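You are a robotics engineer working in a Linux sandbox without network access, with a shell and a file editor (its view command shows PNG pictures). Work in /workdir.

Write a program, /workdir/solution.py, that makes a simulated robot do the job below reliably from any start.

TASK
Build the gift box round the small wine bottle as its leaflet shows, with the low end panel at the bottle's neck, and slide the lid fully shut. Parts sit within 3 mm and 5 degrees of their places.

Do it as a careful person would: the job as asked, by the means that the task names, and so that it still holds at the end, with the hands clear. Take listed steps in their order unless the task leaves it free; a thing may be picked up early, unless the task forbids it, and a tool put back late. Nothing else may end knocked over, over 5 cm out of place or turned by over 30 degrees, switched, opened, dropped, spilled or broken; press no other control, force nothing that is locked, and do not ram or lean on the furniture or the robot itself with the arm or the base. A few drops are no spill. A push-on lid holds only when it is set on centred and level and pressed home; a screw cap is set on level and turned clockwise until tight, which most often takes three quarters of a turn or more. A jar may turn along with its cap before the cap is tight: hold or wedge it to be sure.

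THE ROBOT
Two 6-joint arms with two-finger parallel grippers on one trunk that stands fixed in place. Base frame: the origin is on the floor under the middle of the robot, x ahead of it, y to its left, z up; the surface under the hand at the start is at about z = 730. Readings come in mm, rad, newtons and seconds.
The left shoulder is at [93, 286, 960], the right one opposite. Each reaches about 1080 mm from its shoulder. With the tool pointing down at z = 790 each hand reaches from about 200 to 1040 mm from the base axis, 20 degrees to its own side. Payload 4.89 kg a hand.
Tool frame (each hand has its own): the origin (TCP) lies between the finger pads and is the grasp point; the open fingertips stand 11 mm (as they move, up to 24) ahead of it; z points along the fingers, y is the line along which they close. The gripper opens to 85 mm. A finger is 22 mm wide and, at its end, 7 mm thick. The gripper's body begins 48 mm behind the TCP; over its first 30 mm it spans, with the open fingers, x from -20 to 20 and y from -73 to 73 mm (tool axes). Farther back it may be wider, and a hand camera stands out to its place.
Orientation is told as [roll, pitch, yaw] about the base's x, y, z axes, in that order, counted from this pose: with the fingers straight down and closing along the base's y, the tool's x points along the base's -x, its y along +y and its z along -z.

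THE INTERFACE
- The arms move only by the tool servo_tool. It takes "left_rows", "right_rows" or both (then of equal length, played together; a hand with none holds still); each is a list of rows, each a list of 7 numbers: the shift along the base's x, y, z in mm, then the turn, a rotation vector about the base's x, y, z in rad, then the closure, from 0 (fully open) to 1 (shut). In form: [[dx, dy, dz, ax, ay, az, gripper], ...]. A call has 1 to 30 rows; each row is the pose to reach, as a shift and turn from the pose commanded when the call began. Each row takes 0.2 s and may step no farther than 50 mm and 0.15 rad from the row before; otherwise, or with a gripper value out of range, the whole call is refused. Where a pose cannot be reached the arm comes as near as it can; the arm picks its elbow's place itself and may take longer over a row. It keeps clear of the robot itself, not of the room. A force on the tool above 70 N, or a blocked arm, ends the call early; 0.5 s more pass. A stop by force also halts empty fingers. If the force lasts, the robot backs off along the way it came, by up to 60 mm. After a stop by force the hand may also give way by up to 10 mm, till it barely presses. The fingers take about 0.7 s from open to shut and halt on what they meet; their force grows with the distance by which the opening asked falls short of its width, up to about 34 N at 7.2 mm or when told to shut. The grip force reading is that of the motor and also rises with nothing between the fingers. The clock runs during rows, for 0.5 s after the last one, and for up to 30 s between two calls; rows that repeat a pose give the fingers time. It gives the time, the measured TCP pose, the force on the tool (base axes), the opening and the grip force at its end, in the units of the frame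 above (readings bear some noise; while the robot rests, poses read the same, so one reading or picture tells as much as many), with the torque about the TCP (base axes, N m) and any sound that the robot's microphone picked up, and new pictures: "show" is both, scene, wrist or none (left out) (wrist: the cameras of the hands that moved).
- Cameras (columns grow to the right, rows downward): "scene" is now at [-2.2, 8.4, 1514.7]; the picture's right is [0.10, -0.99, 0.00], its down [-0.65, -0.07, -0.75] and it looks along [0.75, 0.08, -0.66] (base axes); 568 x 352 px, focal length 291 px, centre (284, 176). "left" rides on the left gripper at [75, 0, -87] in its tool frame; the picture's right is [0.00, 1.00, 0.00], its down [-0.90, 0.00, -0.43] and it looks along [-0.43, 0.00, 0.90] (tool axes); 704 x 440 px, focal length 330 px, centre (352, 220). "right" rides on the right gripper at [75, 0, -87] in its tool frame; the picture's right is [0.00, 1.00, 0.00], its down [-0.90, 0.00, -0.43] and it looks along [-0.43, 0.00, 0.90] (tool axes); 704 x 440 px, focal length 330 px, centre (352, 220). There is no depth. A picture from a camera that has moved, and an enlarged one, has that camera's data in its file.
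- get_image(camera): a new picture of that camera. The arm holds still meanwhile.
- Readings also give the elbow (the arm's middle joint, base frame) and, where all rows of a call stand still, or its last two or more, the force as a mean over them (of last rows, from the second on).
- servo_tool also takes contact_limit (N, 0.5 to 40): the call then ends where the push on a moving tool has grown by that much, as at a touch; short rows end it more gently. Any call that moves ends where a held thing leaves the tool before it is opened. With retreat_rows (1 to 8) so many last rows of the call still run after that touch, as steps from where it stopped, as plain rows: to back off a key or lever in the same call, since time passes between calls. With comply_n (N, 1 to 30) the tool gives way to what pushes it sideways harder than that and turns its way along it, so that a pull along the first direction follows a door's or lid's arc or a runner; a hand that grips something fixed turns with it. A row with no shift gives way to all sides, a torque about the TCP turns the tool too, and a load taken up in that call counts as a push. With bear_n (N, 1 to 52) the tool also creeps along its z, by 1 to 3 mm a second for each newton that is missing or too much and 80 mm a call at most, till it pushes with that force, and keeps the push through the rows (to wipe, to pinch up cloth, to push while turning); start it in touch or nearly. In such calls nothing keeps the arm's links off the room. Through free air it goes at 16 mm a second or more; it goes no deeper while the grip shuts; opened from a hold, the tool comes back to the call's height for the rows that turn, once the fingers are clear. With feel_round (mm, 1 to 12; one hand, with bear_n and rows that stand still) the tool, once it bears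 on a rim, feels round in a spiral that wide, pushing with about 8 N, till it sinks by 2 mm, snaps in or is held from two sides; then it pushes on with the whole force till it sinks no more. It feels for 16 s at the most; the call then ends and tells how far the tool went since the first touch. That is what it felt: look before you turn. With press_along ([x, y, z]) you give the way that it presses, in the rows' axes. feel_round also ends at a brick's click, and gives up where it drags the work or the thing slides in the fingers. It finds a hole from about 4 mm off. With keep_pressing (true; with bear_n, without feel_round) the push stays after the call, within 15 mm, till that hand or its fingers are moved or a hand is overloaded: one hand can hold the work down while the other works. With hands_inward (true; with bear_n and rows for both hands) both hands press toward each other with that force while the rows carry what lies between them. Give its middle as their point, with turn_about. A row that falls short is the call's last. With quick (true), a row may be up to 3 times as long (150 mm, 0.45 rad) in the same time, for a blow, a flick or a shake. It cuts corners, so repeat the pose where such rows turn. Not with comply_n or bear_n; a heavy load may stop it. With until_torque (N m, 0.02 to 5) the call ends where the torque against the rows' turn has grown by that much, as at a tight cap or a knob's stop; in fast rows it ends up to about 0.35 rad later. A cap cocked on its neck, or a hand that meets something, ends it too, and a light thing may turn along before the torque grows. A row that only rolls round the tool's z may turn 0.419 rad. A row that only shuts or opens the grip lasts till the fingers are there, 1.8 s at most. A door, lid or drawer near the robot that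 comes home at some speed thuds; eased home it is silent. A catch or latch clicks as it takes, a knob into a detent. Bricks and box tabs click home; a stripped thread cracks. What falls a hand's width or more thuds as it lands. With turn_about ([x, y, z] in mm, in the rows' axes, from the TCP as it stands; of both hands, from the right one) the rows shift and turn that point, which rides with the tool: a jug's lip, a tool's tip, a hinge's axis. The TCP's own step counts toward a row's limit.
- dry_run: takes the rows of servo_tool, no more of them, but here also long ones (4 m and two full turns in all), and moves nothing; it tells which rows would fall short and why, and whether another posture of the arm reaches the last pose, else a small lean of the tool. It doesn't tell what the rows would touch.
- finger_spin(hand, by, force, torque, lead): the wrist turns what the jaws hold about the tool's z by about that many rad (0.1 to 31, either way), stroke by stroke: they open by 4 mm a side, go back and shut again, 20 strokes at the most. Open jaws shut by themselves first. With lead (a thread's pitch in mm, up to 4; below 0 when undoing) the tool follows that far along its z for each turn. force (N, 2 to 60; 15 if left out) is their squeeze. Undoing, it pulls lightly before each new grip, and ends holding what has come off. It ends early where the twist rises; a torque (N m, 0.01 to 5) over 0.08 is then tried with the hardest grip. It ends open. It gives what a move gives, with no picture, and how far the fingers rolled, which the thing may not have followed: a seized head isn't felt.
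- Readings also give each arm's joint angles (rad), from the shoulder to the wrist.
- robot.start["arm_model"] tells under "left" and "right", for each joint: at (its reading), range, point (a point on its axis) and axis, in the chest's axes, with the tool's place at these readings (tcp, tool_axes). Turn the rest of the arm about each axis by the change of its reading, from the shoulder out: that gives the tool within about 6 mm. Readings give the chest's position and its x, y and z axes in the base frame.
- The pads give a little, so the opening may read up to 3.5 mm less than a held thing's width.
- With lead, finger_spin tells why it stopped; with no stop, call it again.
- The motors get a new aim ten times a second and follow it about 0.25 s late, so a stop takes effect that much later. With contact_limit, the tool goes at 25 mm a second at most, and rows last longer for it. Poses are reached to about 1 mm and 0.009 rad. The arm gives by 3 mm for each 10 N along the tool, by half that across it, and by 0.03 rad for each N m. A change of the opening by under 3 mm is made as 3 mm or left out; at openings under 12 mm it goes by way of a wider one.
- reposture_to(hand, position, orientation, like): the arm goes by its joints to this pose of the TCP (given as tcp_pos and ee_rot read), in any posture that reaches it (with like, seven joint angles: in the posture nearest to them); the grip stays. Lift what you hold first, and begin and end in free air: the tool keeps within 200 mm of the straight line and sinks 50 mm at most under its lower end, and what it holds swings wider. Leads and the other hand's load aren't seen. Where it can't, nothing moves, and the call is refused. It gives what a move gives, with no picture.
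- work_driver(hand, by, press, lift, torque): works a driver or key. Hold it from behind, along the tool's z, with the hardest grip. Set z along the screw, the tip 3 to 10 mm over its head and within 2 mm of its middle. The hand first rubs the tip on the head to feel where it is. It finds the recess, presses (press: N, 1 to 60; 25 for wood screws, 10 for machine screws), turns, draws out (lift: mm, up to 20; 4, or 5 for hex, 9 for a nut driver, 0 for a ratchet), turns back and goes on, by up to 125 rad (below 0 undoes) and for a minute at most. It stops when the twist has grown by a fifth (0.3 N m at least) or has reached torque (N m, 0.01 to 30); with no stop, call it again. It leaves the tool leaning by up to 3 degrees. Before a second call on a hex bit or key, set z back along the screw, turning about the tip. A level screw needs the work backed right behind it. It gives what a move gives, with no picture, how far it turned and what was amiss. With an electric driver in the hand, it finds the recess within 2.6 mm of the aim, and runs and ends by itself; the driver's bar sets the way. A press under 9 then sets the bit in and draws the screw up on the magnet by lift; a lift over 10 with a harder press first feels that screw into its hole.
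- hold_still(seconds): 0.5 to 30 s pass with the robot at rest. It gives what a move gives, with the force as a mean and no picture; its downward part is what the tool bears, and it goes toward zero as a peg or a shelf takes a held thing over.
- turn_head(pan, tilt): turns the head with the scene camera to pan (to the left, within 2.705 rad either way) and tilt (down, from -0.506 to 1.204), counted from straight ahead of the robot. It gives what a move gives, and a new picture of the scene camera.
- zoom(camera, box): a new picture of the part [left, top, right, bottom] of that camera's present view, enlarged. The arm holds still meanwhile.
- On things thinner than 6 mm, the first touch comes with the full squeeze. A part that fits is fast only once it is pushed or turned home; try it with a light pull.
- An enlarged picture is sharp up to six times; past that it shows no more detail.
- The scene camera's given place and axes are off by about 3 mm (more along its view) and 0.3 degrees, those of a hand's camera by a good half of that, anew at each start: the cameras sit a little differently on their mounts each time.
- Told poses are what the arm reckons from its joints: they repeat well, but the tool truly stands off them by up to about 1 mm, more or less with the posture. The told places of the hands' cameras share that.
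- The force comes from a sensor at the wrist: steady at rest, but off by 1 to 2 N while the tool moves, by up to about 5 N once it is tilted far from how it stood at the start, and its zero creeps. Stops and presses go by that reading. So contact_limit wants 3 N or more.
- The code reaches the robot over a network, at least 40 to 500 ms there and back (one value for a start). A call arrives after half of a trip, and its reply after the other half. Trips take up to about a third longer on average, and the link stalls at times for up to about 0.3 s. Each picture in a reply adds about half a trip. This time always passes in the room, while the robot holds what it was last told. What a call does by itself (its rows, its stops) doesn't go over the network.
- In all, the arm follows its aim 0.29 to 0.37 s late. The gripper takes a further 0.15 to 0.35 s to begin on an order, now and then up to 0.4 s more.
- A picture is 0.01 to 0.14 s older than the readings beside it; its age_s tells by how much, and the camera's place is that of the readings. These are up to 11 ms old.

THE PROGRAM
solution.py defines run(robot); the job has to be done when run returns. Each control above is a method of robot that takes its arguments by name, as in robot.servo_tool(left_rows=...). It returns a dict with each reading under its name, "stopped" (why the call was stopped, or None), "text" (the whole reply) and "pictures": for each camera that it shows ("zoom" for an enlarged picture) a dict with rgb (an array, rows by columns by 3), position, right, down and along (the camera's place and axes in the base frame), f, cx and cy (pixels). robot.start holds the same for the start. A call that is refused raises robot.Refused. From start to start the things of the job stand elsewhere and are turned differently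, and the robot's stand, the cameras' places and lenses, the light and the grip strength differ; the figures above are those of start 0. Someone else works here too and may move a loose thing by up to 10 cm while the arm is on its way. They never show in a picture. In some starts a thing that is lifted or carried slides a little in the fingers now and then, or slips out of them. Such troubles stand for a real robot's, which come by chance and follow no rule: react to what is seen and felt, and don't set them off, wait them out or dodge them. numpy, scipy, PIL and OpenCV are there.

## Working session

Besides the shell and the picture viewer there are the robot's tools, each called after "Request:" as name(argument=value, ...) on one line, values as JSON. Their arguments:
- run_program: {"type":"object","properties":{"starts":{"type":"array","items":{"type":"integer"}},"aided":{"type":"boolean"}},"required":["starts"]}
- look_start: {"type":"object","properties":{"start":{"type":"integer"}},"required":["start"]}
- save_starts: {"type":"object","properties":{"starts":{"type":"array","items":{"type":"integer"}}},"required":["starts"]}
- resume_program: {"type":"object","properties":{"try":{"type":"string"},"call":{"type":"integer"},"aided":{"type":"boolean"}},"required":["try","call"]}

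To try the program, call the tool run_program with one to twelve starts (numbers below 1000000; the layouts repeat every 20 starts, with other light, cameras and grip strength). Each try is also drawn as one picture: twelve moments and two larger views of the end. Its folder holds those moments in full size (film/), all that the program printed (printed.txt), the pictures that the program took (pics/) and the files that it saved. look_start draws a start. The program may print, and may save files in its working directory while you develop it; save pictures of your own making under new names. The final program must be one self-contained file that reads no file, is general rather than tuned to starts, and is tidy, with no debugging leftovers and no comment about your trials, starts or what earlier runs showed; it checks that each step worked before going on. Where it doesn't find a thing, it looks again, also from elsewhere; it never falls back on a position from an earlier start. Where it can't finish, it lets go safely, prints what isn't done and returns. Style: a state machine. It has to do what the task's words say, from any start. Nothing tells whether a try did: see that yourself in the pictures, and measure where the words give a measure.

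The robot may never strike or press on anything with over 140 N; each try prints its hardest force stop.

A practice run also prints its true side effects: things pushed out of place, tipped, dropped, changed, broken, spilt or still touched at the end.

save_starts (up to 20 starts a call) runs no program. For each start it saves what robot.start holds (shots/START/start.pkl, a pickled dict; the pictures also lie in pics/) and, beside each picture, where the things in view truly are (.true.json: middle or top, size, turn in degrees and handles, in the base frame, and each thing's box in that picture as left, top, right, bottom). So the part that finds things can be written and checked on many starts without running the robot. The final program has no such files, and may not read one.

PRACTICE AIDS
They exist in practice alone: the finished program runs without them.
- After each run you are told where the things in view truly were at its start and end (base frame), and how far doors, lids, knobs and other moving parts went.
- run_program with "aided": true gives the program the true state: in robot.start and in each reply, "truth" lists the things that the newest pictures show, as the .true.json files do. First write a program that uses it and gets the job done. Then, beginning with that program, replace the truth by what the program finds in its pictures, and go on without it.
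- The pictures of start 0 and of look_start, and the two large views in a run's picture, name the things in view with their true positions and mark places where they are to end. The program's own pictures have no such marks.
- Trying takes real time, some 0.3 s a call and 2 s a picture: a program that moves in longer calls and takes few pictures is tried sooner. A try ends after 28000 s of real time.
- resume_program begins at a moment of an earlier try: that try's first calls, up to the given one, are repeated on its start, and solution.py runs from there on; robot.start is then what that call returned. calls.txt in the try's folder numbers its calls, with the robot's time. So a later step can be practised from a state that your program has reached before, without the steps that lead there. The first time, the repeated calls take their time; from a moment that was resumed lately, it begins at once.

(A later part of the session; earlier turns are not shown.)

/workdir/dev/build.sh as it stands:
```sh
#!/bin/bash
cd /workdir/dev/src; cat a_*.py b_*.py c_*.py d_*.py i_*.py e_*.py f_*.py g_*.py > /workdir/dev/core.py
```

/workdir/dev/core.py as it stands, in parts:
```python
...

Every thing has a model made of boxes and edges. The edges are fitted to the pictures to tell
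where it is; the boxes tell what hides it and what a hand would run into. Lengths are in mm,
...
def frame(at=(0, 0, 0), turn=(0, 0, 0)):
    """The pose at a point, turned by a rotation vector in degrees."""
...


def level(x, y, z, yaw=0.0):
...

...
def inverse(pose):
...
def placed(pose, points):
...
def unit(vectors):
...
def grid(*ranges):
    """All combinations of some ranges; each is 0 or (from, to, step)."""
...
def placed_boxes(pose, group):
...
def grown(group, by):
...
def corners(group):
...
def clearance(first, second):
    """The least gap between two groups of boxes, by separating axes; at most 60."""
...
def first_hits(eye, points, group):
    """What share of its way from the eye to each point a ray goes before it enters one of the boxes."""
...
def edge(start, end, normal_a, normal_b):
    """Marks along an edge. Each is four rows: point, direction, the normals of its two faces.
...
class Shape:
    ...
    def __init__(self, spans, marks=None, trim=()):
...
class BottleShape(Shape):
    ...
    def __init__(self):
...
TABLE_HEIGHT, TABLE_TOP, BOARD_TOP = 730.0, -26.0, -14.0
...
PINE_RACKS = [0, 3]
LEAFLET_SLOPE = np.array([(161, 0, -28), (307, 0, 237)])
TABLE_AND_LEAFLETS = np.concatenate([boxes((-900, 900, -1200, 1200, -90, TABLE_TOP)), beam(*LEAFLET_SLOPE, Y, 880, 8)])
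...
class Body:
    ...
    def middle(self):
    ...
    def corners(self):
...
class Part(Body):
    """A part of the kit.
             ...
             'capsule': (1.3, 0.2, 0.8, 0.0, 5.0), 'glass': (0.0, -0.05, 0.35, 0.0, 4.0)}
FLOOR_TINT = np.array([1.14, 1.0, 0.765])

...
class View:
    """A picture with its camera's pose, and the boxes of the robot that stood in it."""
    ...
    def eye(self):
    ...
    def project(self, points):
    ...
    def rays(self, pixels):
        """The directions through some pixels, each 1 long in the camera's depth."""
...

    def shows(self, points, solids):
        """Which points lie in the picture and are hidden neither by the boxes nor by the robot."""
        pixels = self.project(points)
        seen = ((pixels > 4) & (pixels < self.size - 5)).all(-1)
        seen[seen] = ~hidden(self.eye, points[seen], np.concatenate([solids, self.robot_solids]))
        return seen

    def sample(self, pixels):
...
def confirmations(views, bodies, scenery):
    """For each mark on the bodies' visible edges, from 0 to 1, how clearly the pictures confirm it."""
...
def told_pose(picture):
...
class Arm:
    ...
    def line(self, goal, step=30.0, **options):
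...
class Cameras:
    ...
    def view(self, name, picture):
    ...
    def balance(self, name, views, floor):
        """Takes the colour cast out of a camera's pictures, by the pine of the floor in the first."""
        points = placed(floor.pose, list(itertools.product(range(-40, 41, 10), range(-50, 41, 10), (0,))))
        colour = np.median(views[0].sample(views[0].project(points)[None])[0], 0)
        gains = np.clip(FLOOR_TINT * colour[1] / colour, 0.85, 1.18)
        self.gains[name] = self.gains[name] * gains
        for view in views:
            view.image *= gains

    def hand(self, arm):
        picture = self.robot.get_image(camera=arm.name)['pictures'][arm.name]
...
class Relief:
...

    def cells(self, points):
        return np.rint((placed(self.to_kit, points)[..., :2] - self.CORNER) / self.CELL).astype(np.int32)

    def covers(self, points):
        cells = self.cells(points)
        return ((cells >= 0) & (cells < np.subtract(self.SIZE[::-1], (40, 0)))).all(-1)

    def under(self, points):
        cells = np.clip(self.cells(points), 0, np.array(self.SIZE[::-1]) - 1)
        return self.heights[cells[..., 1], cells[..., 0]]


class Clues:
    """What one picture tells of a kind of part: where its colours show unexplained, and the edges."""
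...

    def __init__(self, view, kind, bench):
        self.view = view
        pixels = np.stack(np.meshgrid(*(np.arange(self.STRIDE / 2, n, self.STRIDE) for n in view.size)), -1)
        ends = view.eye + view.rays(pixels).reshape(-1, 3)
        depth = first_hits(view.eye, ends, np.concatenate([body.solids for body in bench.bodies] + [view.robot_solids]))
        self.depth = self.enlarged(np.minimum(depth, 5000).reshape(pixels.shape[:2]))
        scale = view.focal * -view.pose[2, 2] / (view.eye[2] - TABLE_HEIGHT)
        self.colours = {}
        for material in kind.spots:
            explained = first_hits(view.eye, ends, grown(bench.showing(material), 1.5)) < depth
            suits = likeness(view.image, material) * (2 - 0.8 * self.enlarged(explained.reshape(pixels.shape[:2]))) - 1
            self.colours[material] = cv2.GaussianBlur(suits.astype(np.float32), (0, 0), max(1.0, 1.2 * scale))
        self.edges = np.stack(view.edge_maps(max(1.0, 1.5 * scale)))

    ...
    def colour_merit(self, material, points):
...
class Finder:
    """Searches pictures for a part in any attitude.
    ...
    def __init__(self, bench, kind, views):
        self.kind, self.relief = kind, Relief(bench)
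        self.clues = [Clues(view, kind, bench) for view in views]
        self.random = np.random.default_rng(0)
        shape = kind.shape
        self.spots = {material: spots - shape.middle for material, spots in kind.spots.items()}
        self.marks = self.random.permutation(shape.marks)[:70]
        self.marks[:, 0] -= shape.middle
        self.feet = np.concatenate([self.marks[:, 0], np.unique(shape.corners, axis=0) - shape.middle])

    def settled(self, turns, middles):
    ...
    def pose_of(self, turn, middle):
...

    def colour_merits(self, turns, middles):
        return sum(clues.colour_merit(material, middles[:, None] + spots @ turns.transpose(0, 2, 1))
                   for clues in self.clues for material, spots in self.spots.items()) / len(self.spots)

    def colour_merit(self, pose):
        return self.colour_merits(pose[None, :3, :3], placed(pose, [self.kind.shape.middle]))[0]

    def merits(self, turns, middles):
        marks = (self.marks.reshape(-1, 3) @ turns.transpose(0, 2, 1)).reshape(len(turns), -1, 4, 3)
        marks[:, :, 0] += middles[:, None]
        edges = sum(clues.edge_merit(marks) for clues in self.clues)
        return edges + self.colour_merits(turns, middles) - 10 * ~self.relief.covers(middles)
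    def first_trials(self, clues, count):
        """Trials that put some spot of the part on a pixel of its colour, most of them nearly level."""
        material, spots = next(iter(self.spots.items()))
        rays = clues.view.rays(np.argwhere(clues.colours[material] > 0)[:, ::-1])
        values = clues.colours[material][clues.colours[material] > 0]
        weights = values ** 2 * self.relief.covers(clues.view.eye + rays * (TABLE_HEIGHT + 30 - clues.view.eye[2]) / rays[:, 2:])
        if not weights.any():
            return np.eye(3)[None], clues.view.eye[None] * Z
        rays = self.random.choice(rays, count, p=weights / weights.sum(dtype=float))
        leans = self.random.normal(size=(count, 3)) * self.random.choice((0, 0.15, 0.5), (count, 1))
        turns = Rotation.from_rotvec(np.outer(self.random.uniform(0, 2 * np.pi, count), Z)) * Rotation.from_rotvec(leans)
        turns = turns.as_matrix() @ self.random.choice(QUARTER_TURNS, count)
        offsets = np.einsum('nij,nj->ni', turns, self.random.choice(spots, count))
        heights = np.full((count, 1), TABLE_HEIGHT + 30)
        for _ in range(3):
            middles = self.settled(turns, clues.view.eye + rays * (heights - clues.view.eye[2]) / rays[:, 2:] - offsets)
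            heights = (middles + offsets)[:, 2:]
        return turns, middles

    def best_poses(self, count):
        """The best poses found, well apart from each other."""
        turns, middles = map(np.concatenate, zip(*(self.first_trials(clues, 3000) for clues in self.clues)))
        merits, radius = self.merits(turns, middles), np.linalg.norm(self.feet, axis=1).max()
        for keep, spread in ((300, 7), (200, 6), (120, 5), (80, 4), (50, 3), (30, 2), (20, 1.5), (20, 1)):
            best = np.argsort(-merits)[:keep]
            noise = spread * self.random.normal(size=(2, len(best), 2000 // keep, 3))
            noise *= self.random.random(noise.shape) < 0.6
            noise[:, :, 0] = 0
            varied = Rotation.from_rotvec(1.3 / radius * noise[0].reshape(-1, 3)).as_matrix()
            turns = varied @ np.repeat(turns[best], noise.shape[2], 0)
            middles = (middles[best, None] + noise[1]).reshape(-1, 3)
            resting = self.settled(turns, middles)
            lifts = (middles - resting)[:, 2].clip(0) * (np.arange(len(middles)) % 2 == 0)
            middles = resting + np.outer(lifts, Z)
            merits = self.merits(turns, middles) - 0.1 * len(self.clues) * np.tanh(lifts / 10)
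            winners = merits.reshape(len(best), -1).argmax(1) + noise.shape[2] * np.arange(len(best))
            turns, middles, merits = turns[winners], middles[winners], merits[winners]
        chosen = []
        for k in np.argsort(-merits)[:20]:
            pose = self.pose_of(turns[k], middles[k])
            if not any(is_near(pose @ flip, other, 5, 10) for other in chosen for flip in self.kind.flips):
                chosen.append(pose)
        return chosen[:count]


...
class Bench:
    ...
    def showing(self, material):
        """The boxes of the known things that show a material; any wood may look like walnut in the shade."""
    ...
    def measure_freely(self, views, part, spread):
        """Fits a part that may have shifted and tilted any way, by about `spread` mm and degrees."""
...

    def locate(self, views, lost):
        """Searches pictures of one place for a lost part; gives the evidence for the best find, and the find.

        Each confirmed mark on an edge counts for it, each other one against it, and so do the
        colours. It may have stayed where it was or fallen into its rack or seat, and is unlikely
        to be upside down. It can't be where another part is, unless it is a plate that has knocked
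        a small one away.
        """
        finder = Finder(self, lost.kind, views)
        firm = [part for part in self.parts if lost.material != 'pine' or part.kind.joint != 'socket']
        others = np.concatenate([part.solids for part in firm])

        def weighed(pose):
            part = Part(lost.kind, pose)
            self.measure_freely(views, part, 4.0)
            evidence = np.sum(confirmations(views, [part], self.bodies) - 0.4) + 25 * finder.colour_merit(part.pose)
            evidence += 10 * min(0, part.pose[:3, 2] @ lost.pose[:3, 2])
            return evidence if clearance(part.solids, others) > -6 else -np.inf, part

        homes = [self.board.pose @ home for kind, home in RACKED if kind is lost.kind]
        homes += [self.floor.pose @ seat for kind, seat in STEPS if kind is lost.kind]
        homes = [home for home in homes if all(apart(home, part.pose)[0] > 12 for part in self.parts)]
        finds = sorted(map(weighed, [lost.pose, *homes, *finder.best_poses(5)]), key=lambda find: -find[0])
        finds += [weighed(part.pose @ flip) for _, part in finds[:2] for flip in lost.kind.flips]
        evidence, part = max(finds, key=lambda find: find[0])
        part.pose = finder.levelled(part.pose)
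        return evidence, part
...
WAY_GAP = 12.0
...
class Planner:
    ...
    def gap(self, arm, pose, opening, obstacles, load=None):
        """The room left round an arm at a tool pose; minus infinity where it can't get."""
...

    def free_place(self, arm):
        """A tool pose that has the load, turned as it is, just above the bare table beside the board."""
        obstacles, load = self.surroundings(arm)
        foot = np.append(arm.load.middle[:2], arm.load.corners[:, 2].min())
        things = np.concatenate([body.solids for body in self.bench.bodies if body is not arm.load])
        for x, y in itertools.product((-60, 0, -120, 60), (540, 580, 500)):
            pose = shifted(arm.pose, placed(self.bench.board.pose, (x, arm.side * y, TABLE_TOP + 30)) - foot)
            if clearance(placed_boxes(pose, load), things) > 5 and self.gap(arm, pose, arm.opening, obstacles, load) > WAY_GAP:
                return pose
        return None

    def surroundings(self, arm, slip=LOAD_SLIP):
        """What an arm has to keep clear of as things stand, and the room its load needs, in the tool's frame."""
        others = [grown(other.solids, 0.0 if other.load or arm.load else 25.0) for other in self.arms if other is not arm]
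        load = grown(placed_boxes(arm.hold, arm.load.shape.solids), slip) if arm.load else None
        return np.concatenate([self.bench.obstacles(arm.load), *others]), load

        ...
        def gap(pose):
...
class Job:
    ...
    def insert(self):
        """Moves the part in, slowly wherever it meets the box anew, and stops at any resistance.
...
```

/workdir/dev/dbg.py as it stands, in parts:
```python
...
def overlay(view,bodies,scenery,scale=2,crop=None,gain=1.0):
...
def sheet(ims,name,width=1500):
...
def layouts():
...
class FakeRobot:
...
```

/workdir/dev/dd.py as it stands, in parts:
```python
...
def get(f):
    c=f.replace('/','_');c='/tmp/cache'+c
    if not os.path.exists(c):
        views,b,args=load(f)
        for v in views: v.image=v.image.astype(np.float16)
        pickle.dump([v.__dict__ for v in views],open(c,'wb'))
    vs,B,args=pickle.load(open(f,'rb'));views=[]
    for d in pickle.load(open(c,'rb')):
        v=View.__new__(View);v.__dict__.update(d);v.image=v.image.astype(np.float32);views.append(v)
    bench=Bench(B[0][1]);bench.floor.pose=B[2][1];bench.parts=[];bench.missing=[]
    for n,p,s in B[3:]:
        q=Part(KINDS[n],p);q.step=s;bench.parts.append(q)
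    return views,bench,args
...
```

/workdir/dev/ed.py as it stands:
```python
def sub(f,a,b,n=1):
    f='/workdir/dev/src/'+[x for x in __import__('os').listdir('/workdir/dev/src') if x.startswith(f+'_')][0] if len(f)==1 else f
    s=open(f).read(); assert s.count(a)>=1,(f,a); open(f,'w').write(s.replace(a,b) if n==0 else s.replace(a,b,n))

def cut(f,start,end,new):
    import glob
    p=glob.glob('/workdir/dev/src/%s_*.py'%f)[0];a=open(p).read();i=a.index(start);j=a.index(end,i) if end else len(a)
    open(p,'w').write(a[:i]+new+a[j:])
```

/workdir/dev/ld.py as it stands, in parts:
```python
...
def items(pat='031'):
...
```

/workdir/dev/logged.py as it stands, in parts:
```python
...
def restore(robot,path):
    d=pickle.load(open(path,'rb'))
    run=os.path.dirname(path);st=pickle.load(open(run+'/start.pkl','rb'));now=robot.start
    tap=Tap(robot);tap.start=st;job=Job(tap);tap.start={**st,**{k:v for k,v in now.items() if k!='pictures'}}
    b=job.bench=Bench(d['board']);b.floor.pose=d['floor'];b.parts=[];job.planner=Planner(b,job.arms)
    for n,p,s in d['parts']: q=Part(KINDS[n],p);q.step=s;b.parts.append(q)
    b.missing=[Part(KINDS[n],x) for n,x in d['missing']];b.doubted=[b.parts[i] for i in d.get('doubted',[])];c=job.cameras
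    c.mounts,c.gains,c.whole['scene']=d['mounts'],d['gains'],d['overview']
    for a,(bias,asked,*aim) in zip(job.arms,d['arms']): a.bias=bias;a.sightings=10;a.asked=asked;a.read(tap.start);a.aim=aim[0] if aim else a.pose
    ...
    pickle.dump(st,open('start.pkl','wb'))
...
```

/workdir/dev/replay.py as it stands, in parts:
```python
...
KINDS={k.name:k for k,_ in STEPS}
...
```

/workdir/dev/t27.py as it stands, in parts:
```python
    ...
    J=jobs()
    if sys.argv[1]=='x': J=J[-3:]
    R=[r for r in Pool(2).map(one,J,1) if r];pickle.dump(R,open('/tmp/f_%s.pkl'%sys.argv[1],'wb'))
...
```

```bash
cd /workdir/dev; sed -i "s/b.doubted=\[b.parts\[i\] for i in d.get('doubted',\[\])\];/b.doubted=[b.parts[i] for i in d.get('doubted',[])];b.shaken=bool(b.missing);/" logged.py; for s in 118 114 116 115 113; do ls /workdir/runs/032_start$s | grep cp | sed 's/cp//;s/.pkl//' | sort -n | tr '\n' ' '; echo; done
cat > /workdir/solution.py <<'E'
import sys; sys.path.insert(0,'/workdir/dev'); import logged
def run(robot): logged.run(robot, lambda job,n: job.setbacks[job.step]>7 or job.step>8, cp='/workdir/runs/032_start118/cp262.pkl')
E
```

```text
24 40 56 74 91 108 143 177 186 203 234 251 262 
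24 46 62 80 90 107 137 154 163 180 197 216 247 265 269 280 301 348 355 388 401 416 428 443 455 470 482 497 509 524 536 551 563 578 
24 44 60 87 104 121 130 152 169 188 208 226 261 270 299 311 315 319 337 
24 44 84 102 119 136 146 179 207 226 243 262 273 295 303 326 358 361 364 371 378 385 393 400 
24 39 55 64 82 101 118 135 152 163 180 199 216 236 248 265 298 309 336 413 438 486 520 552 588 
```

Request:
resume_program(try="032_start118", call=262)

```text
start 118: the program ran to its end; ended at 1116 s after 197 calls; force stops 0; side effects: none; picture: runs/033_start118/film.png
truly, at the start (base frame, mm): grooved walnut corner post middle [655.0, -295.0, 790.0], turned 0.0 degrees; grooved walnut corner post middle [655.0, -345.0, 790.0], turned -90.0 degrees; grooved walnut corner post middle [655.0, -395.0, 790.0], turned -90.0 degrees; grooved walnut corner post middle [655.0, -445.0, 790.0], turned -180.0 degrees; railed side panel middle [786.0, 220.0, 785.0], turned -90.0 degrees; railed side panel middle [841.0, 220.0, 785.0], turned -90.0 degrees; tall end panel middle [725.0, 156.0, 785.0], turned -90.0 degrees; low end panel middle [725.0, 284.0, 779.0], turned -90.0 degrees; bottle neck cradle middle [670.0, 156.0, 766.0], turned -90.0 degrees; bottle foot cradle middle [594.0, 94.0, 734.0], turned 80.0 degrees; small wine bottle middle [823.0, -657.0, 756.0], turned 179.0 degrees; small sliding lid middle [765.0, -366.0, 769.0], turned -90.0 degrees; teal kit board middle [770.0, -80.0, 748.0], turned -90.0 degrees; mortised gift box floor middle [785.0, -80.0, 749.0], turned -90.0 degrees
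truly, at the end (base frame, mm): grooved walnut corner post middle [835.0, -15.0, 765.0], turned 178.0 degrees; grooved walnut corner post middle [837.0, -189.0, 790.0], turned 90.0 degrees; grooved walnut corner post middle [732.0, 27.0, 790.0], turned -91.0 degrees; grooved walnut corner post middle [733.0, -189.0, 790.0], turned 0.0 degrees; railed side panel middle [697.0, -661.0, 734.0], turned 91.0 degrees; railed side panel middle [841.0, 220.0, 785.0], turned -90.0 degrees; tall end panel middle [725.0, 156.0, 785.0], turned -90.0 degrees; low end panel middle [725.0, 284.0, 779.0], turned -90.0 degrees; bottle neck cradle middle [785.0, -153.0, 767.0], turned -180.0 degrees; bottle foot cradle middle [785.0, -21.0, 762.0], turned 0.0 degrees; small wine bottle middle [785.0, -81.0, 788.0], turned -180.0 degrees; small sliding lid middle [765.0, -366.0, 769.0], turned -90.0 degrees; gift box leaflet middle [1039.0, 145.0, 863.0], turned -90.0 degrees
Setback: the corner post seems to have been knocked out of place
Setback: the corner post does not sit in its place
Setback: the side panel is not to be found
setbacks [10, 0, 0, 0, 0, 0, 0, 2, 0, 0, 0, 0, 0] real 502
```

```bash
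cd /workdir/dev; python brief.py 033 | cut -c1-130; ls /workdir/runs/033_start118/film
```

```text
== 033_start118
  search 7 262  5 locate 4 side panel [741.4 110.5 851. ] [-0.7 -0.7 -0.2] -44 8.61 5.1s
  search 7 262  6 locate 3 side panel [862.3 65.3 786.8] [ 0.3 -0.8 0.5] -164 175.81 5.8s
  search 7 262  7 locate 4 side panel [862.7 65.5 787.1] [ 0.3 -0.8 0.5] -164 207.37 7.7s
  choose 7 296  plan side panel right cost 7.7 [ 3.9 5. 81.5] [-0.3 0. -1. ] w 16.0 36.0 True
  align 7 304  10 old 0 d [5.5 0.8 1.5] [-1.1 9.4 0. ] 0.2
  align 7 304  SETBACK the corner post seems to have been knocked out of place
  review 7 309
  review 7 309  11 seated d [-4.6 -2.1 3. ] [ 3.4 -7.5 0.2] sup [0.11, 0.17] 0.16
  review 7 309  SETBACK the corner post does not sit in its place
  search 0 313  16 locate 4 corner post [835.7 -15. 765.6] [-0. -1. 0.] -8 136.68 7.6s
  search 0 343  22 locate 4 side panel [831.9 -80.1 794.4] [ 0. 0. -1.] 90 0.0 4.7s
  search 0 343  23 locate 4 side panel [786.2 218.1 780.3] [-0. 0.1 -1. ] -86 -28.0 5.9s
  search 0 343  24 locate 3 side panel [785.7 220.3 785. ] [-0. 0. 1.] -90 0.0 3.7s
  search 0 343  25 locate 3 side panel [785.7 220.3 785. ] [-0. 0. 1.] -90 0.0 3.4s
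  search 0 343  26 locate 3 side panel [785.7 220.3 785. ] [-0. 0. 1.] -90 0.0 3.2s
  search 0 343  27 locate 3 side panel [ 832.7 -677.9 768.5] [-0.2 -0.9 0.3] 161 12.16 3.9s
  search 0 343  28 locate 3 side panel [ 918.3 -640.9 806.2] [ 0.5 -0.1 0.9] 127 13.89 3.6s
  search 0 343  29 locate 3 side panel [647.4 22.5 883.8] [ 0.7 -0. 0.7] 179 15.05 3.8s
  search 0 343  30 locate 3 side panel [ 694.7 -268.2 852.4] [-0.2 -1. 0.2] -25 10.58 3.4s
  search 0 343  31 locate 3 side panel [ 809.7 -730.8 826.8] [-0.3 1. -0.1] -74 44.32 3.4s
  search 0 343  32 locate 4 side panel [785.7 220.3 785. ] [ 0. -0. -1.] -90 0.0 5.4s
  search 0 343  33 locate 3 side panel [ 948.2 -553.9 778.1] [-1. -0.2 -0. ] 101 24.0 3.7s
  search 0 343  34 locate 3 side panel [525.8 221.4 774.4] [-0.7 -0. 0.7] 91 22.62 4.0s
  search 0 343  35 locate 3 side panel [643.1 19.9 880.1] [0.7 0. 0.7] -176 22.85 3.6s
  search 0 343  36 locate 3 side panel [ 726.6 -660.1 768. ] [-0. 0. 1.] 90 0.0 3.6s
  search 0 343  37 locate 3 side panel [ 726.6 -660.1 768. ] [-0. 0. 1.] 90 0.0 3.1s
  search 0 343  SETBACK the side panel is not to be found
  end search 0 343
00_0s.png
01_36s.png
02_86s.png
03_136s.png
04_178s.png
05_254s.png
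06_320s.png
07_461s.png
08_576s.png
09_735s.png
10_1020s.png
11_1116s.png
```

```bash
cd /workdir/dev; python - <<'E'
import cv2
from dbg import sheet
d='/workdir/runs/033_start118/film/'
sheet([cv2.resize(cv2.imread(d+f),None,fx=.75,fy=.75,interpolation=cv2.INTER_AREA) for f in ('09_735s.png','11_1116s.png')],'/tmp/a.png',1500)
E
python -c "
import cv2;print(cv2.imread('/tmp/a.png').shape)"; grep -n -A22 "^choose step 0 call 3[23]" /workdir/runs/033_start118/log.txt | grep -v "   [be] [lr]" | cut -c1-120 | head -24
```

```text
(304, 1500, 3)
88:choose step 0 call 339 t 792 real 204
89-   ! 340 stopped in row 12 (right hand): the force on the tool changed by as much as was asked; the commanded pose no
90-     f [ 725.6 -655.5  813. ] [ 0.5  0.7 -0.1] [-6.  6.  0.]
94-choose step 0 call 343 t 810 real 214
95-search step 0 call 343 t 810 real 214
99-   18 locate 1 side panel [ 619.9 -633.2  821.9] [-0.2  0.7 -0.6] -34 11.4 1.6s
100-   19 locate 1 side panel [704.4 -86.4 807. ] [-0.3  0.   1. ] -91 43.49 1.8s
101-   20 locate 1 side panel [ 623.5 -627.5  818.3] [-0.3  0.8 -0.5] -22 45.07 1.6s
102-   21 locate 1 side panel [733.4 -83.8 790.2] [-0.  0.  1.] -81 13.15 1.2s
109-   22 locate 4 side panel [831.9 -80.1 794.4] [ 0.  0. -1.] 90 0.0 4.7s
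```

View /tmp/a.png

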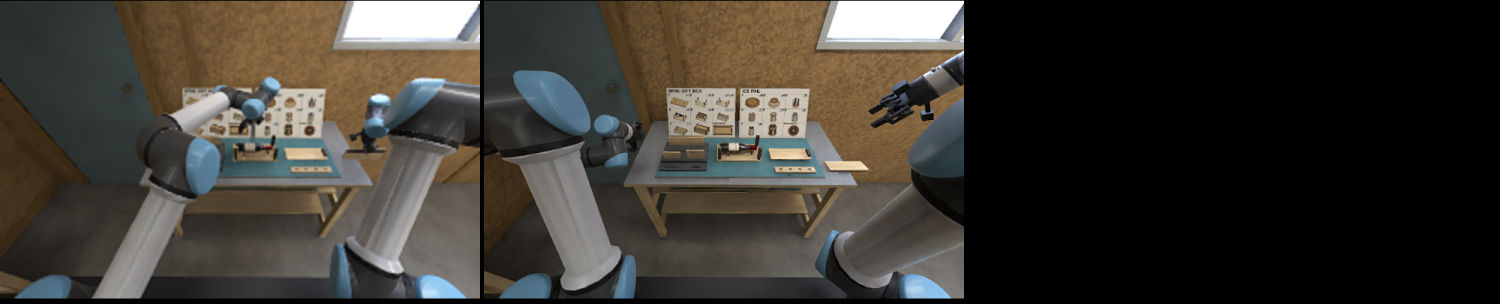

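```bash
cd /workdir/dev; cat > t30.py <<'E'
from dd import *
ims=[]
for n in (18,23,24,36):
    views,b,a=get('/workdir/runs/033_start118/m%03d_locate.pkl'%n)
    ims+=[overlay(v,[],[],.42,None,1.2) for v in views[:3]]
sheet(ims,'/tmp/a.png',1500)
E
OMP_NUM_THREADS=1 python t30.py
cat > t31.py <<'E'
from dbg import *
L=layouts();ims=[]
for s in range(20):
    st=FakeRobot(s).start;p=st['pictures']['scene'];v=View(p,told_pose(p),np.ones(3),None);K=L[s]['K']
    xs,ys=np.arange(1300,300,-6.),np.arange(1000,-1000,-6.)
    G=np.stack([*np.meshgrid(ys,xs)[::-1],np.full((len(xs),len(ys)),730.)],-1)
    im=np.ascontiguousarray(np.clip(v.sample(v.project(G))*1.2,0,255).astype(np.uint8)[:,:,::-1])
    for y in (-800,-600,600,800): cv2.line(im,(int((1000-y)/6),0),(int((1000-y)/6),400),(0,255,255),1)
    cv2.putText(im,f'{s} {K[0]:.0f},{K[1]:.0f}',(3,14),0,.5,(0,0,255),2);ims.append(im)
sheet(ims,'/tmp/b.png',1700)
E
OMP_NUM_THREADS=1 python t31.py
```

```text
(no output)
```

View /tmp/a.png

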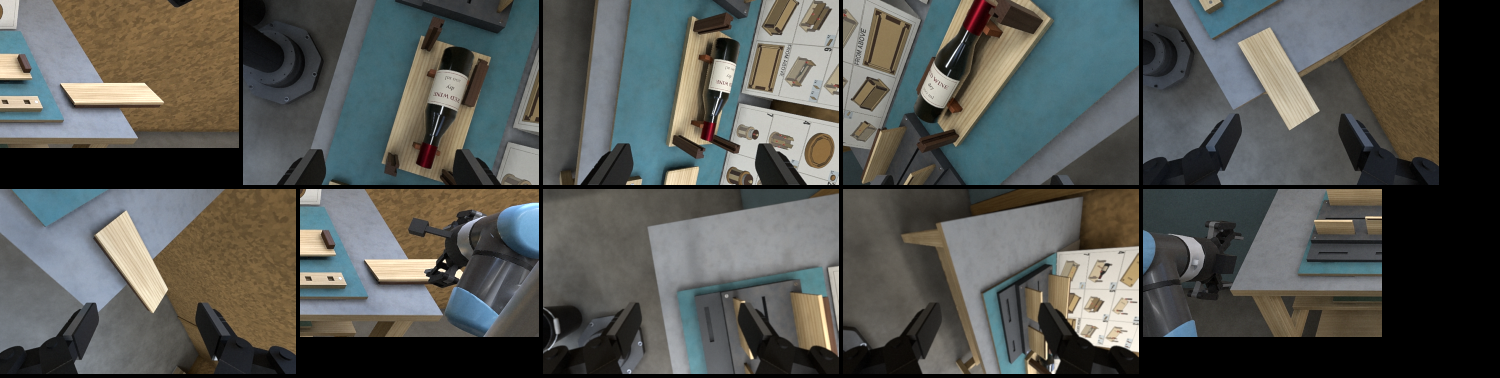

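View /tmp/b.png

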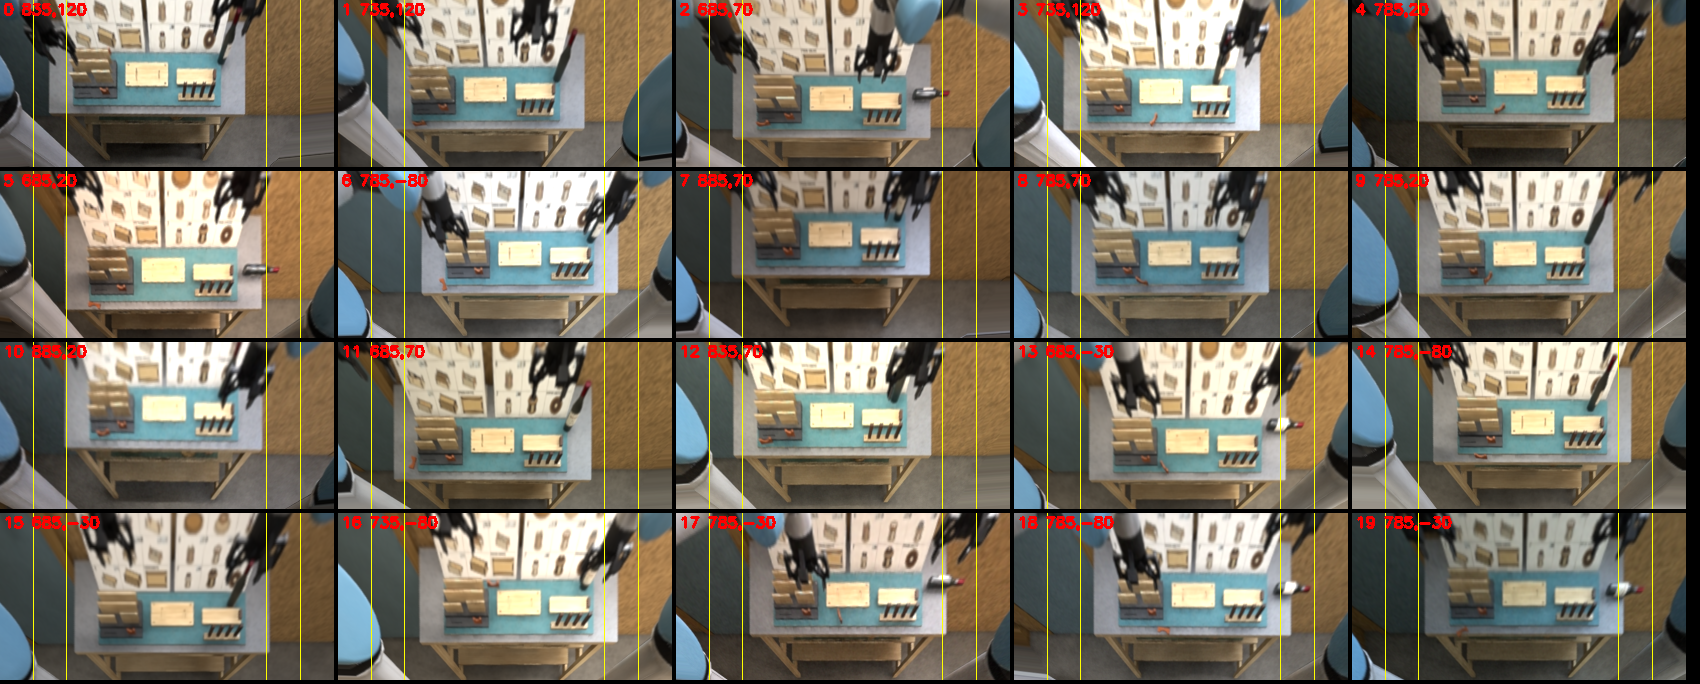

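```bash
cd /workdir/dev; python - <<'E'
from ed import *
sub('b','''LEAFLET_SLOPE =''','''TABLE_SPAN = np.array([(-240, -585), (200, 585)])
LEAFLET_SLOPE =''')
sub('i','''    def cells(self, points):''','''    def covers(self, points, margin=25):
        """Which points are over the table."""
        on_plan = placed(self.to_kit, points)[..., :2]
        return ((on_plan > TABLE_SPAN[0] - margin) & (on_plan < TABLE_SPAN[1] + margin)).all(-1)

    def cells(self, points):''')
cut('i','''    def covers(self, points):
        cells''','    def under','')
sub('i','''    def __init__(self, view, kind, bench):
        self.view = view''','''    def __init__(self, view, kind, bench, relief):
        self.view = view''')
sub('i','''        self.colours = {}
        for material in kind.spots:
            explained = first_hits(view.eye, ends, grown(bench.showing(material), 1.5)) < depth
''','''        beyond = ~relief.covers(view.meets(ends - view.eye, TABLE_HEIGHT + 30))
        self.colours = {}
        for material in kind.spots:
            explained = beyond | (first_hits(view.eye, ends, grown(bench.showing(material), 1.5)) < depth)
''')
sub('i','[Clues(view, kind, bench) for view in views]','[Clues(view, kind, bench, self.relief) for view in views]')
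sub('i','''self.relief.covers(clues.view.eye + rays * (TABLE_HEIGHT + 30 - clues.view.eye[2]) / rays[:, 2:])''','''self.relief.covers(clues.view.meets(rays, TABLE_HEIGHT + 30))''')
sub('i','''self.settled(turns, clues.view.eye + rays * (heights - clues.view.eye[2]) / rays[:, 2:] - offsets)''','''self.settled(turns, clues.view.meets(rays, heights) - offsets)''')
sub('c','''    def shows(self, points, solids):''','''    def meets(self, rays, heights):
        """Where some rays come down to a height."""
        return self.eye + rays * (heights - self.eye[2]) / np.minimum(rays[:, 2:], -1e-3)

    def shows(self, points, solids):''')
sub('i','covers(self, points, margin=25)','covers(self, points)')
sub('i','''        """Which points are over the table."""''','''        """Which points are over the table, or nearly."""''')
sub('i','TABLE_SPAN[0] - margin) & (on_plan < TABLE_SPAN[1] + margin)','TABLE_SPAN[0] - 25) & (on_plan < TABLE_SPAN[1] + 25)')
cut('f','    def free_place(self, arm):','    def surroundings','''    def free_place(self, arm):
        """A tool pose that has the load just above the bare strip of table beside the board, and within its edge."""
        obstacles, load = self.surroundings(arm)
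        foot = np.append(arm.load.middle[:2], arm.load.corners[:, 2].min())
        things = np.concatenate([body.solids for body in self.bench.bodies if body is not arm.load])
        for yaw, x in itertools.product(sorted(range(-120, 121, 20), key=abs), (-60, 0, -120, 60)):
            move = level(*placed(self.bench.board.pose, (x, arm.side * 505, TABLE_TOP + 30)), yaw) @ frame(-foot)
            pose, spanned = move @ arm.pose, placed(inverse(self.bench.board.pose) @ move, arm.load.corners)
            if np.abs(spanned[:, 1]).max() < TABLE_SPAN[1, 1] - 10 and clearance(placed_boxes(pose, load), things) > 5 \\
                    and self.gap(arm, pose, arm.opening, obstacles, load) > WAY_GAP:
                return pose
        return None

''')
E
bash build.sh; sed -i "s|    if sys.argv\[1\]=='x': J=J\[-3:\]|    J+=[('/workdir/runs/033_start118/m%03d_locate.pkl'%n,'side panel',np.array([697,-661,734.])) for n in (18,24)]\n    if sys.argv[1]=='x': J=J[-5:]|" t27.py; export OMP_NUM_THREADS=1; time python t27.py new
```

```text
119 good 97 mean time 5.802521008403362
('030_start23/m022_', 'corner post', 3, 112, 212.4, 5.2)
('030_start24/m023_', 'corner post', 3, 177, 142.5, 4.8)
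('030_start28/m017_', 'corner post', 3, 88, 2.2, 5.5)
('031_start100/m024', 'corner post', 4, 312, 172.1, 7.5)
('031_start101/m027', 'corner post', 4, 30, 417.2, 5.2)
('031_start101/m035', 'corner post', 3, 50, 533.7, 5.5)
('031_start101/m037', 'corner post', 4, 2, 168.0, 5.6)
('031_start101/m045', 'corner post', 3, 28, 178.3, 4.7)
('031_start101/m052', 'corner post', 4, 25, 428.1, 5.7)
('031_start101/m059', 'corner post', 3, 43, 13.8, 5.4)
('032_start111/m087', 'low end panel', 4, 154, 105.3, 4.9)
('032_start111/m088', 'low end panel', 4, 166, 106.7, 4.7)
('032_start111/m093', 'low end panel', 4, 163, 8.3, 4.8)
('032_start115/m053', 'side panel', 3, 238, 116.3, 6.4)
('032_start115/m054', 'side panel', 4, 253, 116.4, 8.8)
('032_start115/m059', 'side panel', 3, 229, 26.9, 5.4)
('032_start115/m060', 'side panel', 4, 266, 27.4, 9.7)
('032_start118/m049', 'side panel', 1, 27, 117.0, 1.7)
('032_start118/m054', 'side panel', 3, -14, 30.6, 6.2)
('032_start118/m055', 'side panel', 3, -23, 169.1, 5.6)
('033_start118/m018', 'side panel', 1, 28, 143.5, 1.7)
('033_start118/m024', 'side panel', 3, 0, 887.2, 4.5)
real	5m48.773s
user	10m31.558s
sys	0m23.505s
```

```bash
cd /workdir/dev; cat > t28.py <<'E'
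from dd import *
import sys
def go(f,lab):
    views,b,a=get(f);kind=KINDS[a[0]]
    F=Finder(b,kind,views);n=40000
    turns=Rotation.random(n,random_state=1).as_matrix();mid=np.tile(lab,(n,1))
    m=np.concatenate([F.merits(turns[i:i+5000],mid[i:i+5000]) for i in range(0,n,5000)])
    k=m.argmax();p=Part(kind,F.pose_of(turns[k],mid[k]))
    print(b.measure_freely(views,p,4.0),p.middle,p.pose[:3,1],np.sum(confirmations(views,[p],b.bodies)-.4),'col',F.colour_merit(p.pose))
    print('merit',np.round(F.merits(p.pose[None,:3,:3],p.middle[None]),2).tolist(),'settled',F.settled(p.pose[None,:3,:3],p.middle[None]))
    for P in F.best_poses(5): print(placed(P,kind.shape.middle),P[:3,1],np.round(F.merits(P[None,:3,:3],placed(P,[kind.shape.middle])),2).tolist(),round(F.colour_merit(P),2))
    return [overlay(v,[p],b.bodies,.5,None,1.1) for v in views]+[cv2.resize(cv2.cvtColor(((c.colours['pine']+1)*127).astype(np.uint8),cv2.COLOR_GRAY2BGR),None,fx=.2,fy=.2) for c in F.clues]
ims=go('/workdir/runs/033_start118/m024_locate.pkl',[697,-661,734.])+go('/workdir/runs/032_start118/m054_locate.pkl',[862,65,786.])
sheet(ims,'/tmp/a.png',1500)
E
OMP_NUM_THREADS=1 python t28.py
```

```text
0.8075117370892019 [ 698.6 -660.8  734.8] [-0.2 -0.  -1. ] 47.048943391442286 col 0.14255807
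merit [0.81] settled [[ 698.6 -660.8  735.2]]
[ 868.3 -671.1  769. ] [0.  1.  0.1] [2.32] 2.19
[ 837.1 -671.6  768.9] [-0.   1.   0.1] [2.29] 2.16
[ 855.4 -670.9  768.6] [-0.   1.   0.1] [2.24] 2.23
[ 892.5 -671.5  769. ] [-0.   1.   0.1] [2.21] 2.11
[ 842.4 -682.3  768.1] [ 0.  -1.  -0.1] [2.18] 2.23
0.8194444444444444 [862.5  65.1 786.7] [-0.  -0.6 -0.8] 118.36871922016144 col 2.0669231
merit [2.48] settled [[862.5  65.1 781.8]]
[852.1  88.2 797.3] [-0.3  1.   0.1] [2.28] 2.02
[860.5  90.2 803.6] [-0.3  1.   0.1] [2.24] 1.93
[862.1  87.  802. ] [-0.2  1.   0.2] [2.12] 1.9
[855.9  94.6 781.9] [-0.2  1.   0.1] [2.09] 2.09
[850.8  61.9 785.2] [0.2 0.3 0.9] [2.07] 1.87
```

View /tmp/a.png

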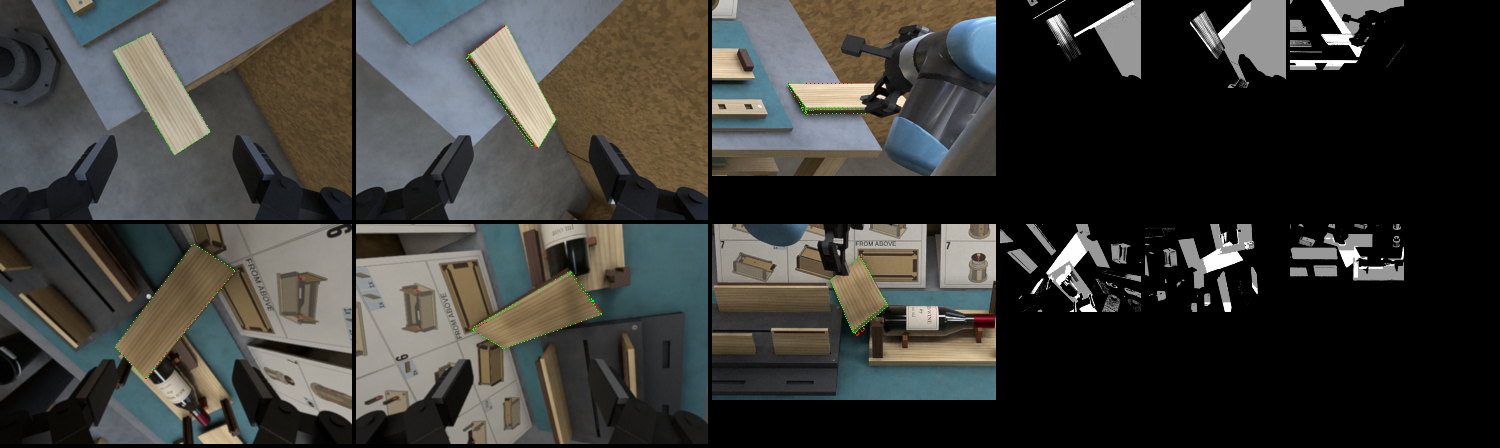

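```bash
cd /workdir/dev; python - <<'E'
from dd import *
views,b,a=get('/workdir/runs/033_start118/m024_locate.pkl')
P=np.array([[698.6,y,740] for y in np.arange(-740,-580,6.)])
for v in views:
    c=v.sample(v.project(P)[None])[0];l=np.log(c+5);print(np.median(c,0),np.percentile(l[:,0]-l[:,1],[10,50,90]).round(2).tolist(),np.percentile(l[:,2]-l[:,1],[10,50,90]).round(2).tolist())
    c=v.sample(v.project(np.array([[600,-600,730.],[620,-590,730]]))[None])[0];l=np.log(c+5);print('  table',(l-l[:,1:2])[0].round(2).tolist())
E
python - <<'E'
from ed import *
sub('i','''        beyond = ~relief.covers(view.meets(ends - view.eye, TABLE_HEIGHT + 30))''','''        beyond = ~relief.covers(view.meets(ends - view.eye, TABLE_HEIGHT), 0)''')
sub('i','''    def covers(self, points):
        """Which points are over the table, or nearly."""''','''    def covers(self, points, margin=25):
        """Which points are over the table."""''')
sub('i','TABLE_SPAN[0] - 25) & (on_plan < TABLE_SPAN[1] + 25)','TABLE_SPAN[0] - margin) & (on_plan < TABLE_SPAN[1] + margin)')
cut('i','''    def colour_merits(self, turns, middles):''','''    def colour_merit(self, pose):''','''    def colour_merits(self, turns, middles):
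        """How well the part's colours would show; seen edge-on, it would explain less of a picture."""
        total = 0
        for clues in self.clues:
            facing = np.abs(np.einsum('nij,ni->nj', turns, unit(clues.view.eye - middles))) @ self.faces
            for material, spots in self.spots.items():
                merit = clues.colour_merit(material, middles[:, None] + spots @ turns.transpose(0, 2, 1))
                total += np.minimum(merit, merit * (0.5 + 0.6 * facing)) / len(self.spots)
        return total

''')
sub('i','''        self.marks = self.random''','''        self.faces = unit(1 / np.ptp(shape.corners, axis=0))
        self.marks = self.random''')
E
bash build.sh;OMP_NUM_THREADS=1 python t28.py;  OMP_NUM_THREADS=1 python t27.py x
```

```text
[158.8 151.2 130.6] [0.05, 0.05, 0.06] [-0.15, -0.14, -0.13]
  table [-0.09000000357627869, 0.0, 0.11999999731779099]
[190.5 176.8 153.4] [0.06, 0.07, 0.08] [-0.15, -0.14, -0.13]
  table [-0.07999999821186066, 0.0, 0.10000000149011612]
[203.4 181.7 152.1] [0.0, 0.1, 0.11] [-0.18, -0.17, 0.03]
  table [-0.05000000074505806, 0.0, 0.10000000149011612]
0.802547770700637 [ 698.4 -660.8  734.7] [-0.2 -0.  -1. ] 23.880408042669295 col -0.1297217036431566
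merit [0.38] settled [[ 698.4 -660.8  745.1]]
[ 700.  -661.6  742.3] [ 0.1 -0.   1. ] [0.58] 0.04
[ 686.5 -626.5  833.4] [-1.  -0.1  0. ] [0.39] 0.65
[ 686.2 -629.4  835.2] [-1.  -0.1  0. ] [0.36] 0.67
[ 888.8 -675.   770.4] [-0.  1.  0.] [0.36] 0.36
[ 699.5 -652.   839.5] [ 1.   0.  -0.1] [0.34] 0.63
0.8194444444444444 [862.5  65.1 786.7] [-0.  -0.6 -0.8] 118.36871922016144 col 1.9273943567948995
merit [2.34] settled [[862.5  65.1 781.8]]
[840.4  58.3 785.8] [-0.1 -0.4 -0.9] [2.13] 1.78
[860.4  66.2 787.2] [0.2 0.3 0.9] [2.07] 1.85
[863.5  71.6 793.4] [-0.1  0.8  0.6] [1.82] 1.73
[822.5  53.9 795. ] [-0.2 -0.5 -0.9] [1.72] 1.55
[821.   64.9 815. ] [-0.   0.7  0.7] [1.67] 1.59
5 good 1 mean time 3.88
('032_start118/m049', 'side panel', 1, 41, 26.4, 1.9)
('032_start118/m054', 'side panel', 3, 43, 24.2, 6.1)
('033_start118/m018', 'side panel', 1, 32, 122.0, 1.6)
('033_start118/m024', 'side panel', 3, 0, 887.2, 4.1)
```

```bash
cd /workdir/dev; cat > t32.py <<'E'
from dd import *
import random
fs=sorted(glob.glob('/workdir/runs/03[123]_*/m*_locate.pkl'));random.seed(1);fs=[f for f in fs if os.path.exists('/tmp/cache'+f.replace('/','_'))]
def chroma(v,P,solids):
    P=P[v.shows(P,solids)]
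    if len(P)<25: return None
    l=np.log(v.sample(v.project(P)[None])[0]+5);return np.median(l-l[:,1:2],0)[[0,2]]
rows=[]
for f in fs:
    views,b,a=get(f);S=np.concatenate([x.solids for x in b.bodies])
    G=grid((-230,150,12),(-575,575,12),0);t=G[(np.abs(G[:,1])>450)|(G[:,0]<-180)]+[0,0,TABLE_TOP+.5];bo=G[(np.abs(G[:,1])<430)&(G[:,0]>-160)&(G[:,0]<130)]+[0,0,BOARD_TOP+.5]
    fl=grid((-60,60,6),(-115,115,6),0)+[0,0,.5]
    for v in views:
        r=[chroma(v,placed(b.board.pose,P),S) for P in (t,bo,fl)]
        rows.append((f.split('start')[1][:3],v.focal>0 and v.eye[2]>1400,[np.full(2,np.nan) if x is None else x for x in r]))
np.set_printoptions(precision=2)
for s in sorted({r[0] for r in rows}):
  for head in (False,):
    A=np.array([r[2] for r in rows if r[0]==s and r[1]==head])
    if len(A): print(s,len(A),*[f'{n} {np.nanmean(A[:,k],0)}±{np.nanstd(A[:,k],0)}' for k,n in enumerate(('tab','teal','floor'))])
A=np.array([r[2] for r in rows if not r[1]])
for i,j in((0,2),(1,2),(0,1)):
    ok=~np.isnan(A[:,i,0]+A[:,j,0]);print(i,j,ok.sum(),[round(np.corrcoef(A[ok,i,c],A[ok,j,c])[0,1],2) for c in(0,1)],np.std(A[ok,i]-A[ok,j],0),np.std(A[ok,j],0))
E
OMP_NUM_THREADS=1 python t32.py 2>/dev/null
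```

```text
100 15 tab [-0.02  0.04]±[0.01 0.01] teal [-0.36  0.07]±[0.01 0.01] floor [ 0.13 -0.25]±[0.01 0.01]
101 56 tab [-0.01  0.03]±[0.   0.02] teal [-0.36  0.07]±[0.01 0.01] floor [ 0.13 -0.23]±[0.01 0.01]
102 15 tab [-0.02  0.03]±[0.02 0.03] teal [-0.37  0.07]±[0.02 0.01] floor [ 0.12 -0.24]±[0.01 0.02]
103 34 tab [-0.01  0.02]±[0.01 0.01] teal [-0.36  0.05]±[0.02 0.01] floor [ 0.12 -0.24]±[0.01 0.01]
104 12 tab [-0.01  0.03]±[0.01 0.01] teal [-0.37  0.07]±[0.01 0.01] floor [ 0.12 -0.24]±[0.   0.01]
105 39 tab [-0.    0.01]±[0.01 0.02] teal [-0.36  0.06]±[0.01 0.01] floor [ 0.12 -0.23]±[0.   0.01]
106 15 tab [-0.01  0.02]±[0.01 0.02] teal [-0.37  0.07]±[0.02 0.01] floor [ 0.11 -0.23]±[0.01 0.01]
107 41 tab [-0.02  0.03]±[0.01 0.01] teal [-0.36  0.06]±[0.01 0.01] floor [ 0.13 -0.24]±[0.   0.01]
110 6 tab [-0.01  0.01]±[0. 0.] teal [-0.37  0.06]±[0.02 0.02] floor [ 0.12 -0.25]±[0.01 0.02]
111 26 tab [-0.02  0.02]±[0.01 0.01] teal [-0.35  0.05]±[0.02 0.01] floor [ 0.13 -0.24]±[0.02 0.02]
112 12 tab [-0.01  0.04]±[0.01 0.02] teal [-0.37  0.08]±[0.01 0.02] floor [ 0.13 -0.23]±[0. 0.]
113 18 tab [ 0.01 -0.03]±[0.04 0.08] teal [-0.3   0.04]±[0.13 0.08] floor [ 0.13 -0.23]±[0.01 0.01]
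114 40 tab [-0.  0.]±[0.01 0.02] teal [-0.32  0.03]±[0.11 0.07] floor [ 0.14 -0.26]±[0.02 0.04]
115 18 tab [ 0.01 -0.03]±[0.02 0.03] teal [-0.3 -0. ]±[0.13 0.09] floor [ 0.1  -0.25]±[0.03 0.02]
116 11 tab [-0.01  0.04]±[0.   0.02] teal [-0.36  0.07]±[0.02 0.02] floor [ 0.13 -0.22]±[0.01 0.02]
118 14 tab [-0.03  0.04]±[0.02 0.02] teal [-0.37  0.06]±[0.02 0.01] floor [ 0.12 -0.24]±[0.02 0.01]
0 2 108 [np.float64(0.17), np.float64(0.29)] [0.02 0.04] [0.01 0.02]
1 2 203 [np.float64(0.15), np.float64(0.43)] [0.04 0.03] [0.02 0.02]
0 1 184 [np.float64(0.27), np.float64(0.34)] [0.06 0.04] [0.06 0.04]
```

```bash
cd /workdir/dev; python - <<'E'
from ed import *
sub('i','''            noise *= self.random.random(noise.shape) < 0.6
            noise[:, :, 0] = 0
            varied = Rotation.from_rotvec(1.3 / radius * noise[0].reshape(-1, 3)).as_matrix()
            turns = varied @ np.repeat(turns[best], noise.shape[2], 0)
            middles = (middles[best, None] + noise[1]).reshape(-1, 3)
''','''            noise *= self.random.choice((0, 1, 4), noise.shape, p=(0.45, 0.45, 0.1))
            noise[:, :, 0] = 0
            middles = (middles[best, None] + noise[1] @ turns[best].transpose(0, 2, 1)).reshape(-1, 3)
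            varied = Rotation.from_rotvec(1.3 / radius * noise[0].reshape(-1, 3)).as_matrix()
            turns = np.repeat(turns[best], noise.shape[2], 0) @ varied
''')
sub('e','''        finder = Finder(self, lost.kind, views)
''','''        for view in views:
            self.rebalance(view)
        finder = Finder(self, lost.kind, views)
''')
sub('e','''    def locate(self, views, lost):''','''    def rebalance(self, view):
        """A picture with much of the wall in it comes out bluish; the grey of the table tells by how much."""
        strip = grid((-230, 150, 10), (470, 570, 10), 0) + (TABLE_TOP + 1) * Z
        points = placed(self.board.pose, np.concatenate([strip, strip * (1, -1, 1)]))
        points = points[view.shows(points, np.concatenate([body.solids for body in self.bodies]))]
        if len(points) > 100:
            colour = np.median(view.sample(view.project(points)[None])[0], 0)
            view.image *= np.clip(TABLE_TINT * colour[1] / colour, (1, 1, 0.88), (1.12, 1, 1))

    def locate(self, views, lost):''')
sub('c','FLOOR_TINT = np.array([1.14, 1.0, 0.765])','FLOOR_TINT, TABLE_TINT = np.array([(1.14, 1.0, 0.765), (0.985, 1.0, 1.035)])')
E
bash build.sh; export OMP_NUM_THREADS=1; time python t27.py new
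```

```text
119 good 100 mean time 6.191596638655462
('030_start20/m021_', 'low end panel', 3, 100, 1.8, 3.7)
('030_start24/m023_', 'corner post', 3, 167, 142.5, 5.5)
('030_start28/m017_', 'corner post', 3, 86, 2.2, 6.3)
('031_start100/m024', 'corner post', 4, 311, 172.1, 8.5)
('031_start101/m027', 'corner post', 4, 20, 193.0, 6.2)
('031_start101/m035', 'corner post', 3, 62, 522.2, 6.5)
('031_start101/m037', 'corner post', 4, 2, 168.0, 7.2)
('031_start101/m045', 'corner post', 3, 34, 168.3, 4.9)
('031_start101/m052', 'corner post', 4, 25, 407.6, 6.1)
('031_start101/m059', 'corner post', 3, 31, 371.2, 5.4)
('032_start111/m087', 'low end panel', 4, 151, 105.4, 5.2)
('032_start111/m088', 'low end panel', 4, 162, 106.7, 5.6)
('032_start111/m093', 'low end panel', 4, 160, 8.4, 5.2)
('032_start115/m053', 'side panel', 3, 234, 116.3, 6.5)
('032_start115/m054', 'side panel', 4, 250, 116.4, 9.0)
('032_start115/m059', 'side panel', 3, 224, 26.9, 6.0)
('032_start115/m060', 'side panel', 4, 258, 27.3, 8.9)
('032_start118/m049', 'side panel', 1, 32, 40.9, 1.9)
('033_start118/m018', 'side panel', 1, 82, 28.1, 2.0)
real	6m12.484s
user	11m20.655s
sys	0m26.311s
```

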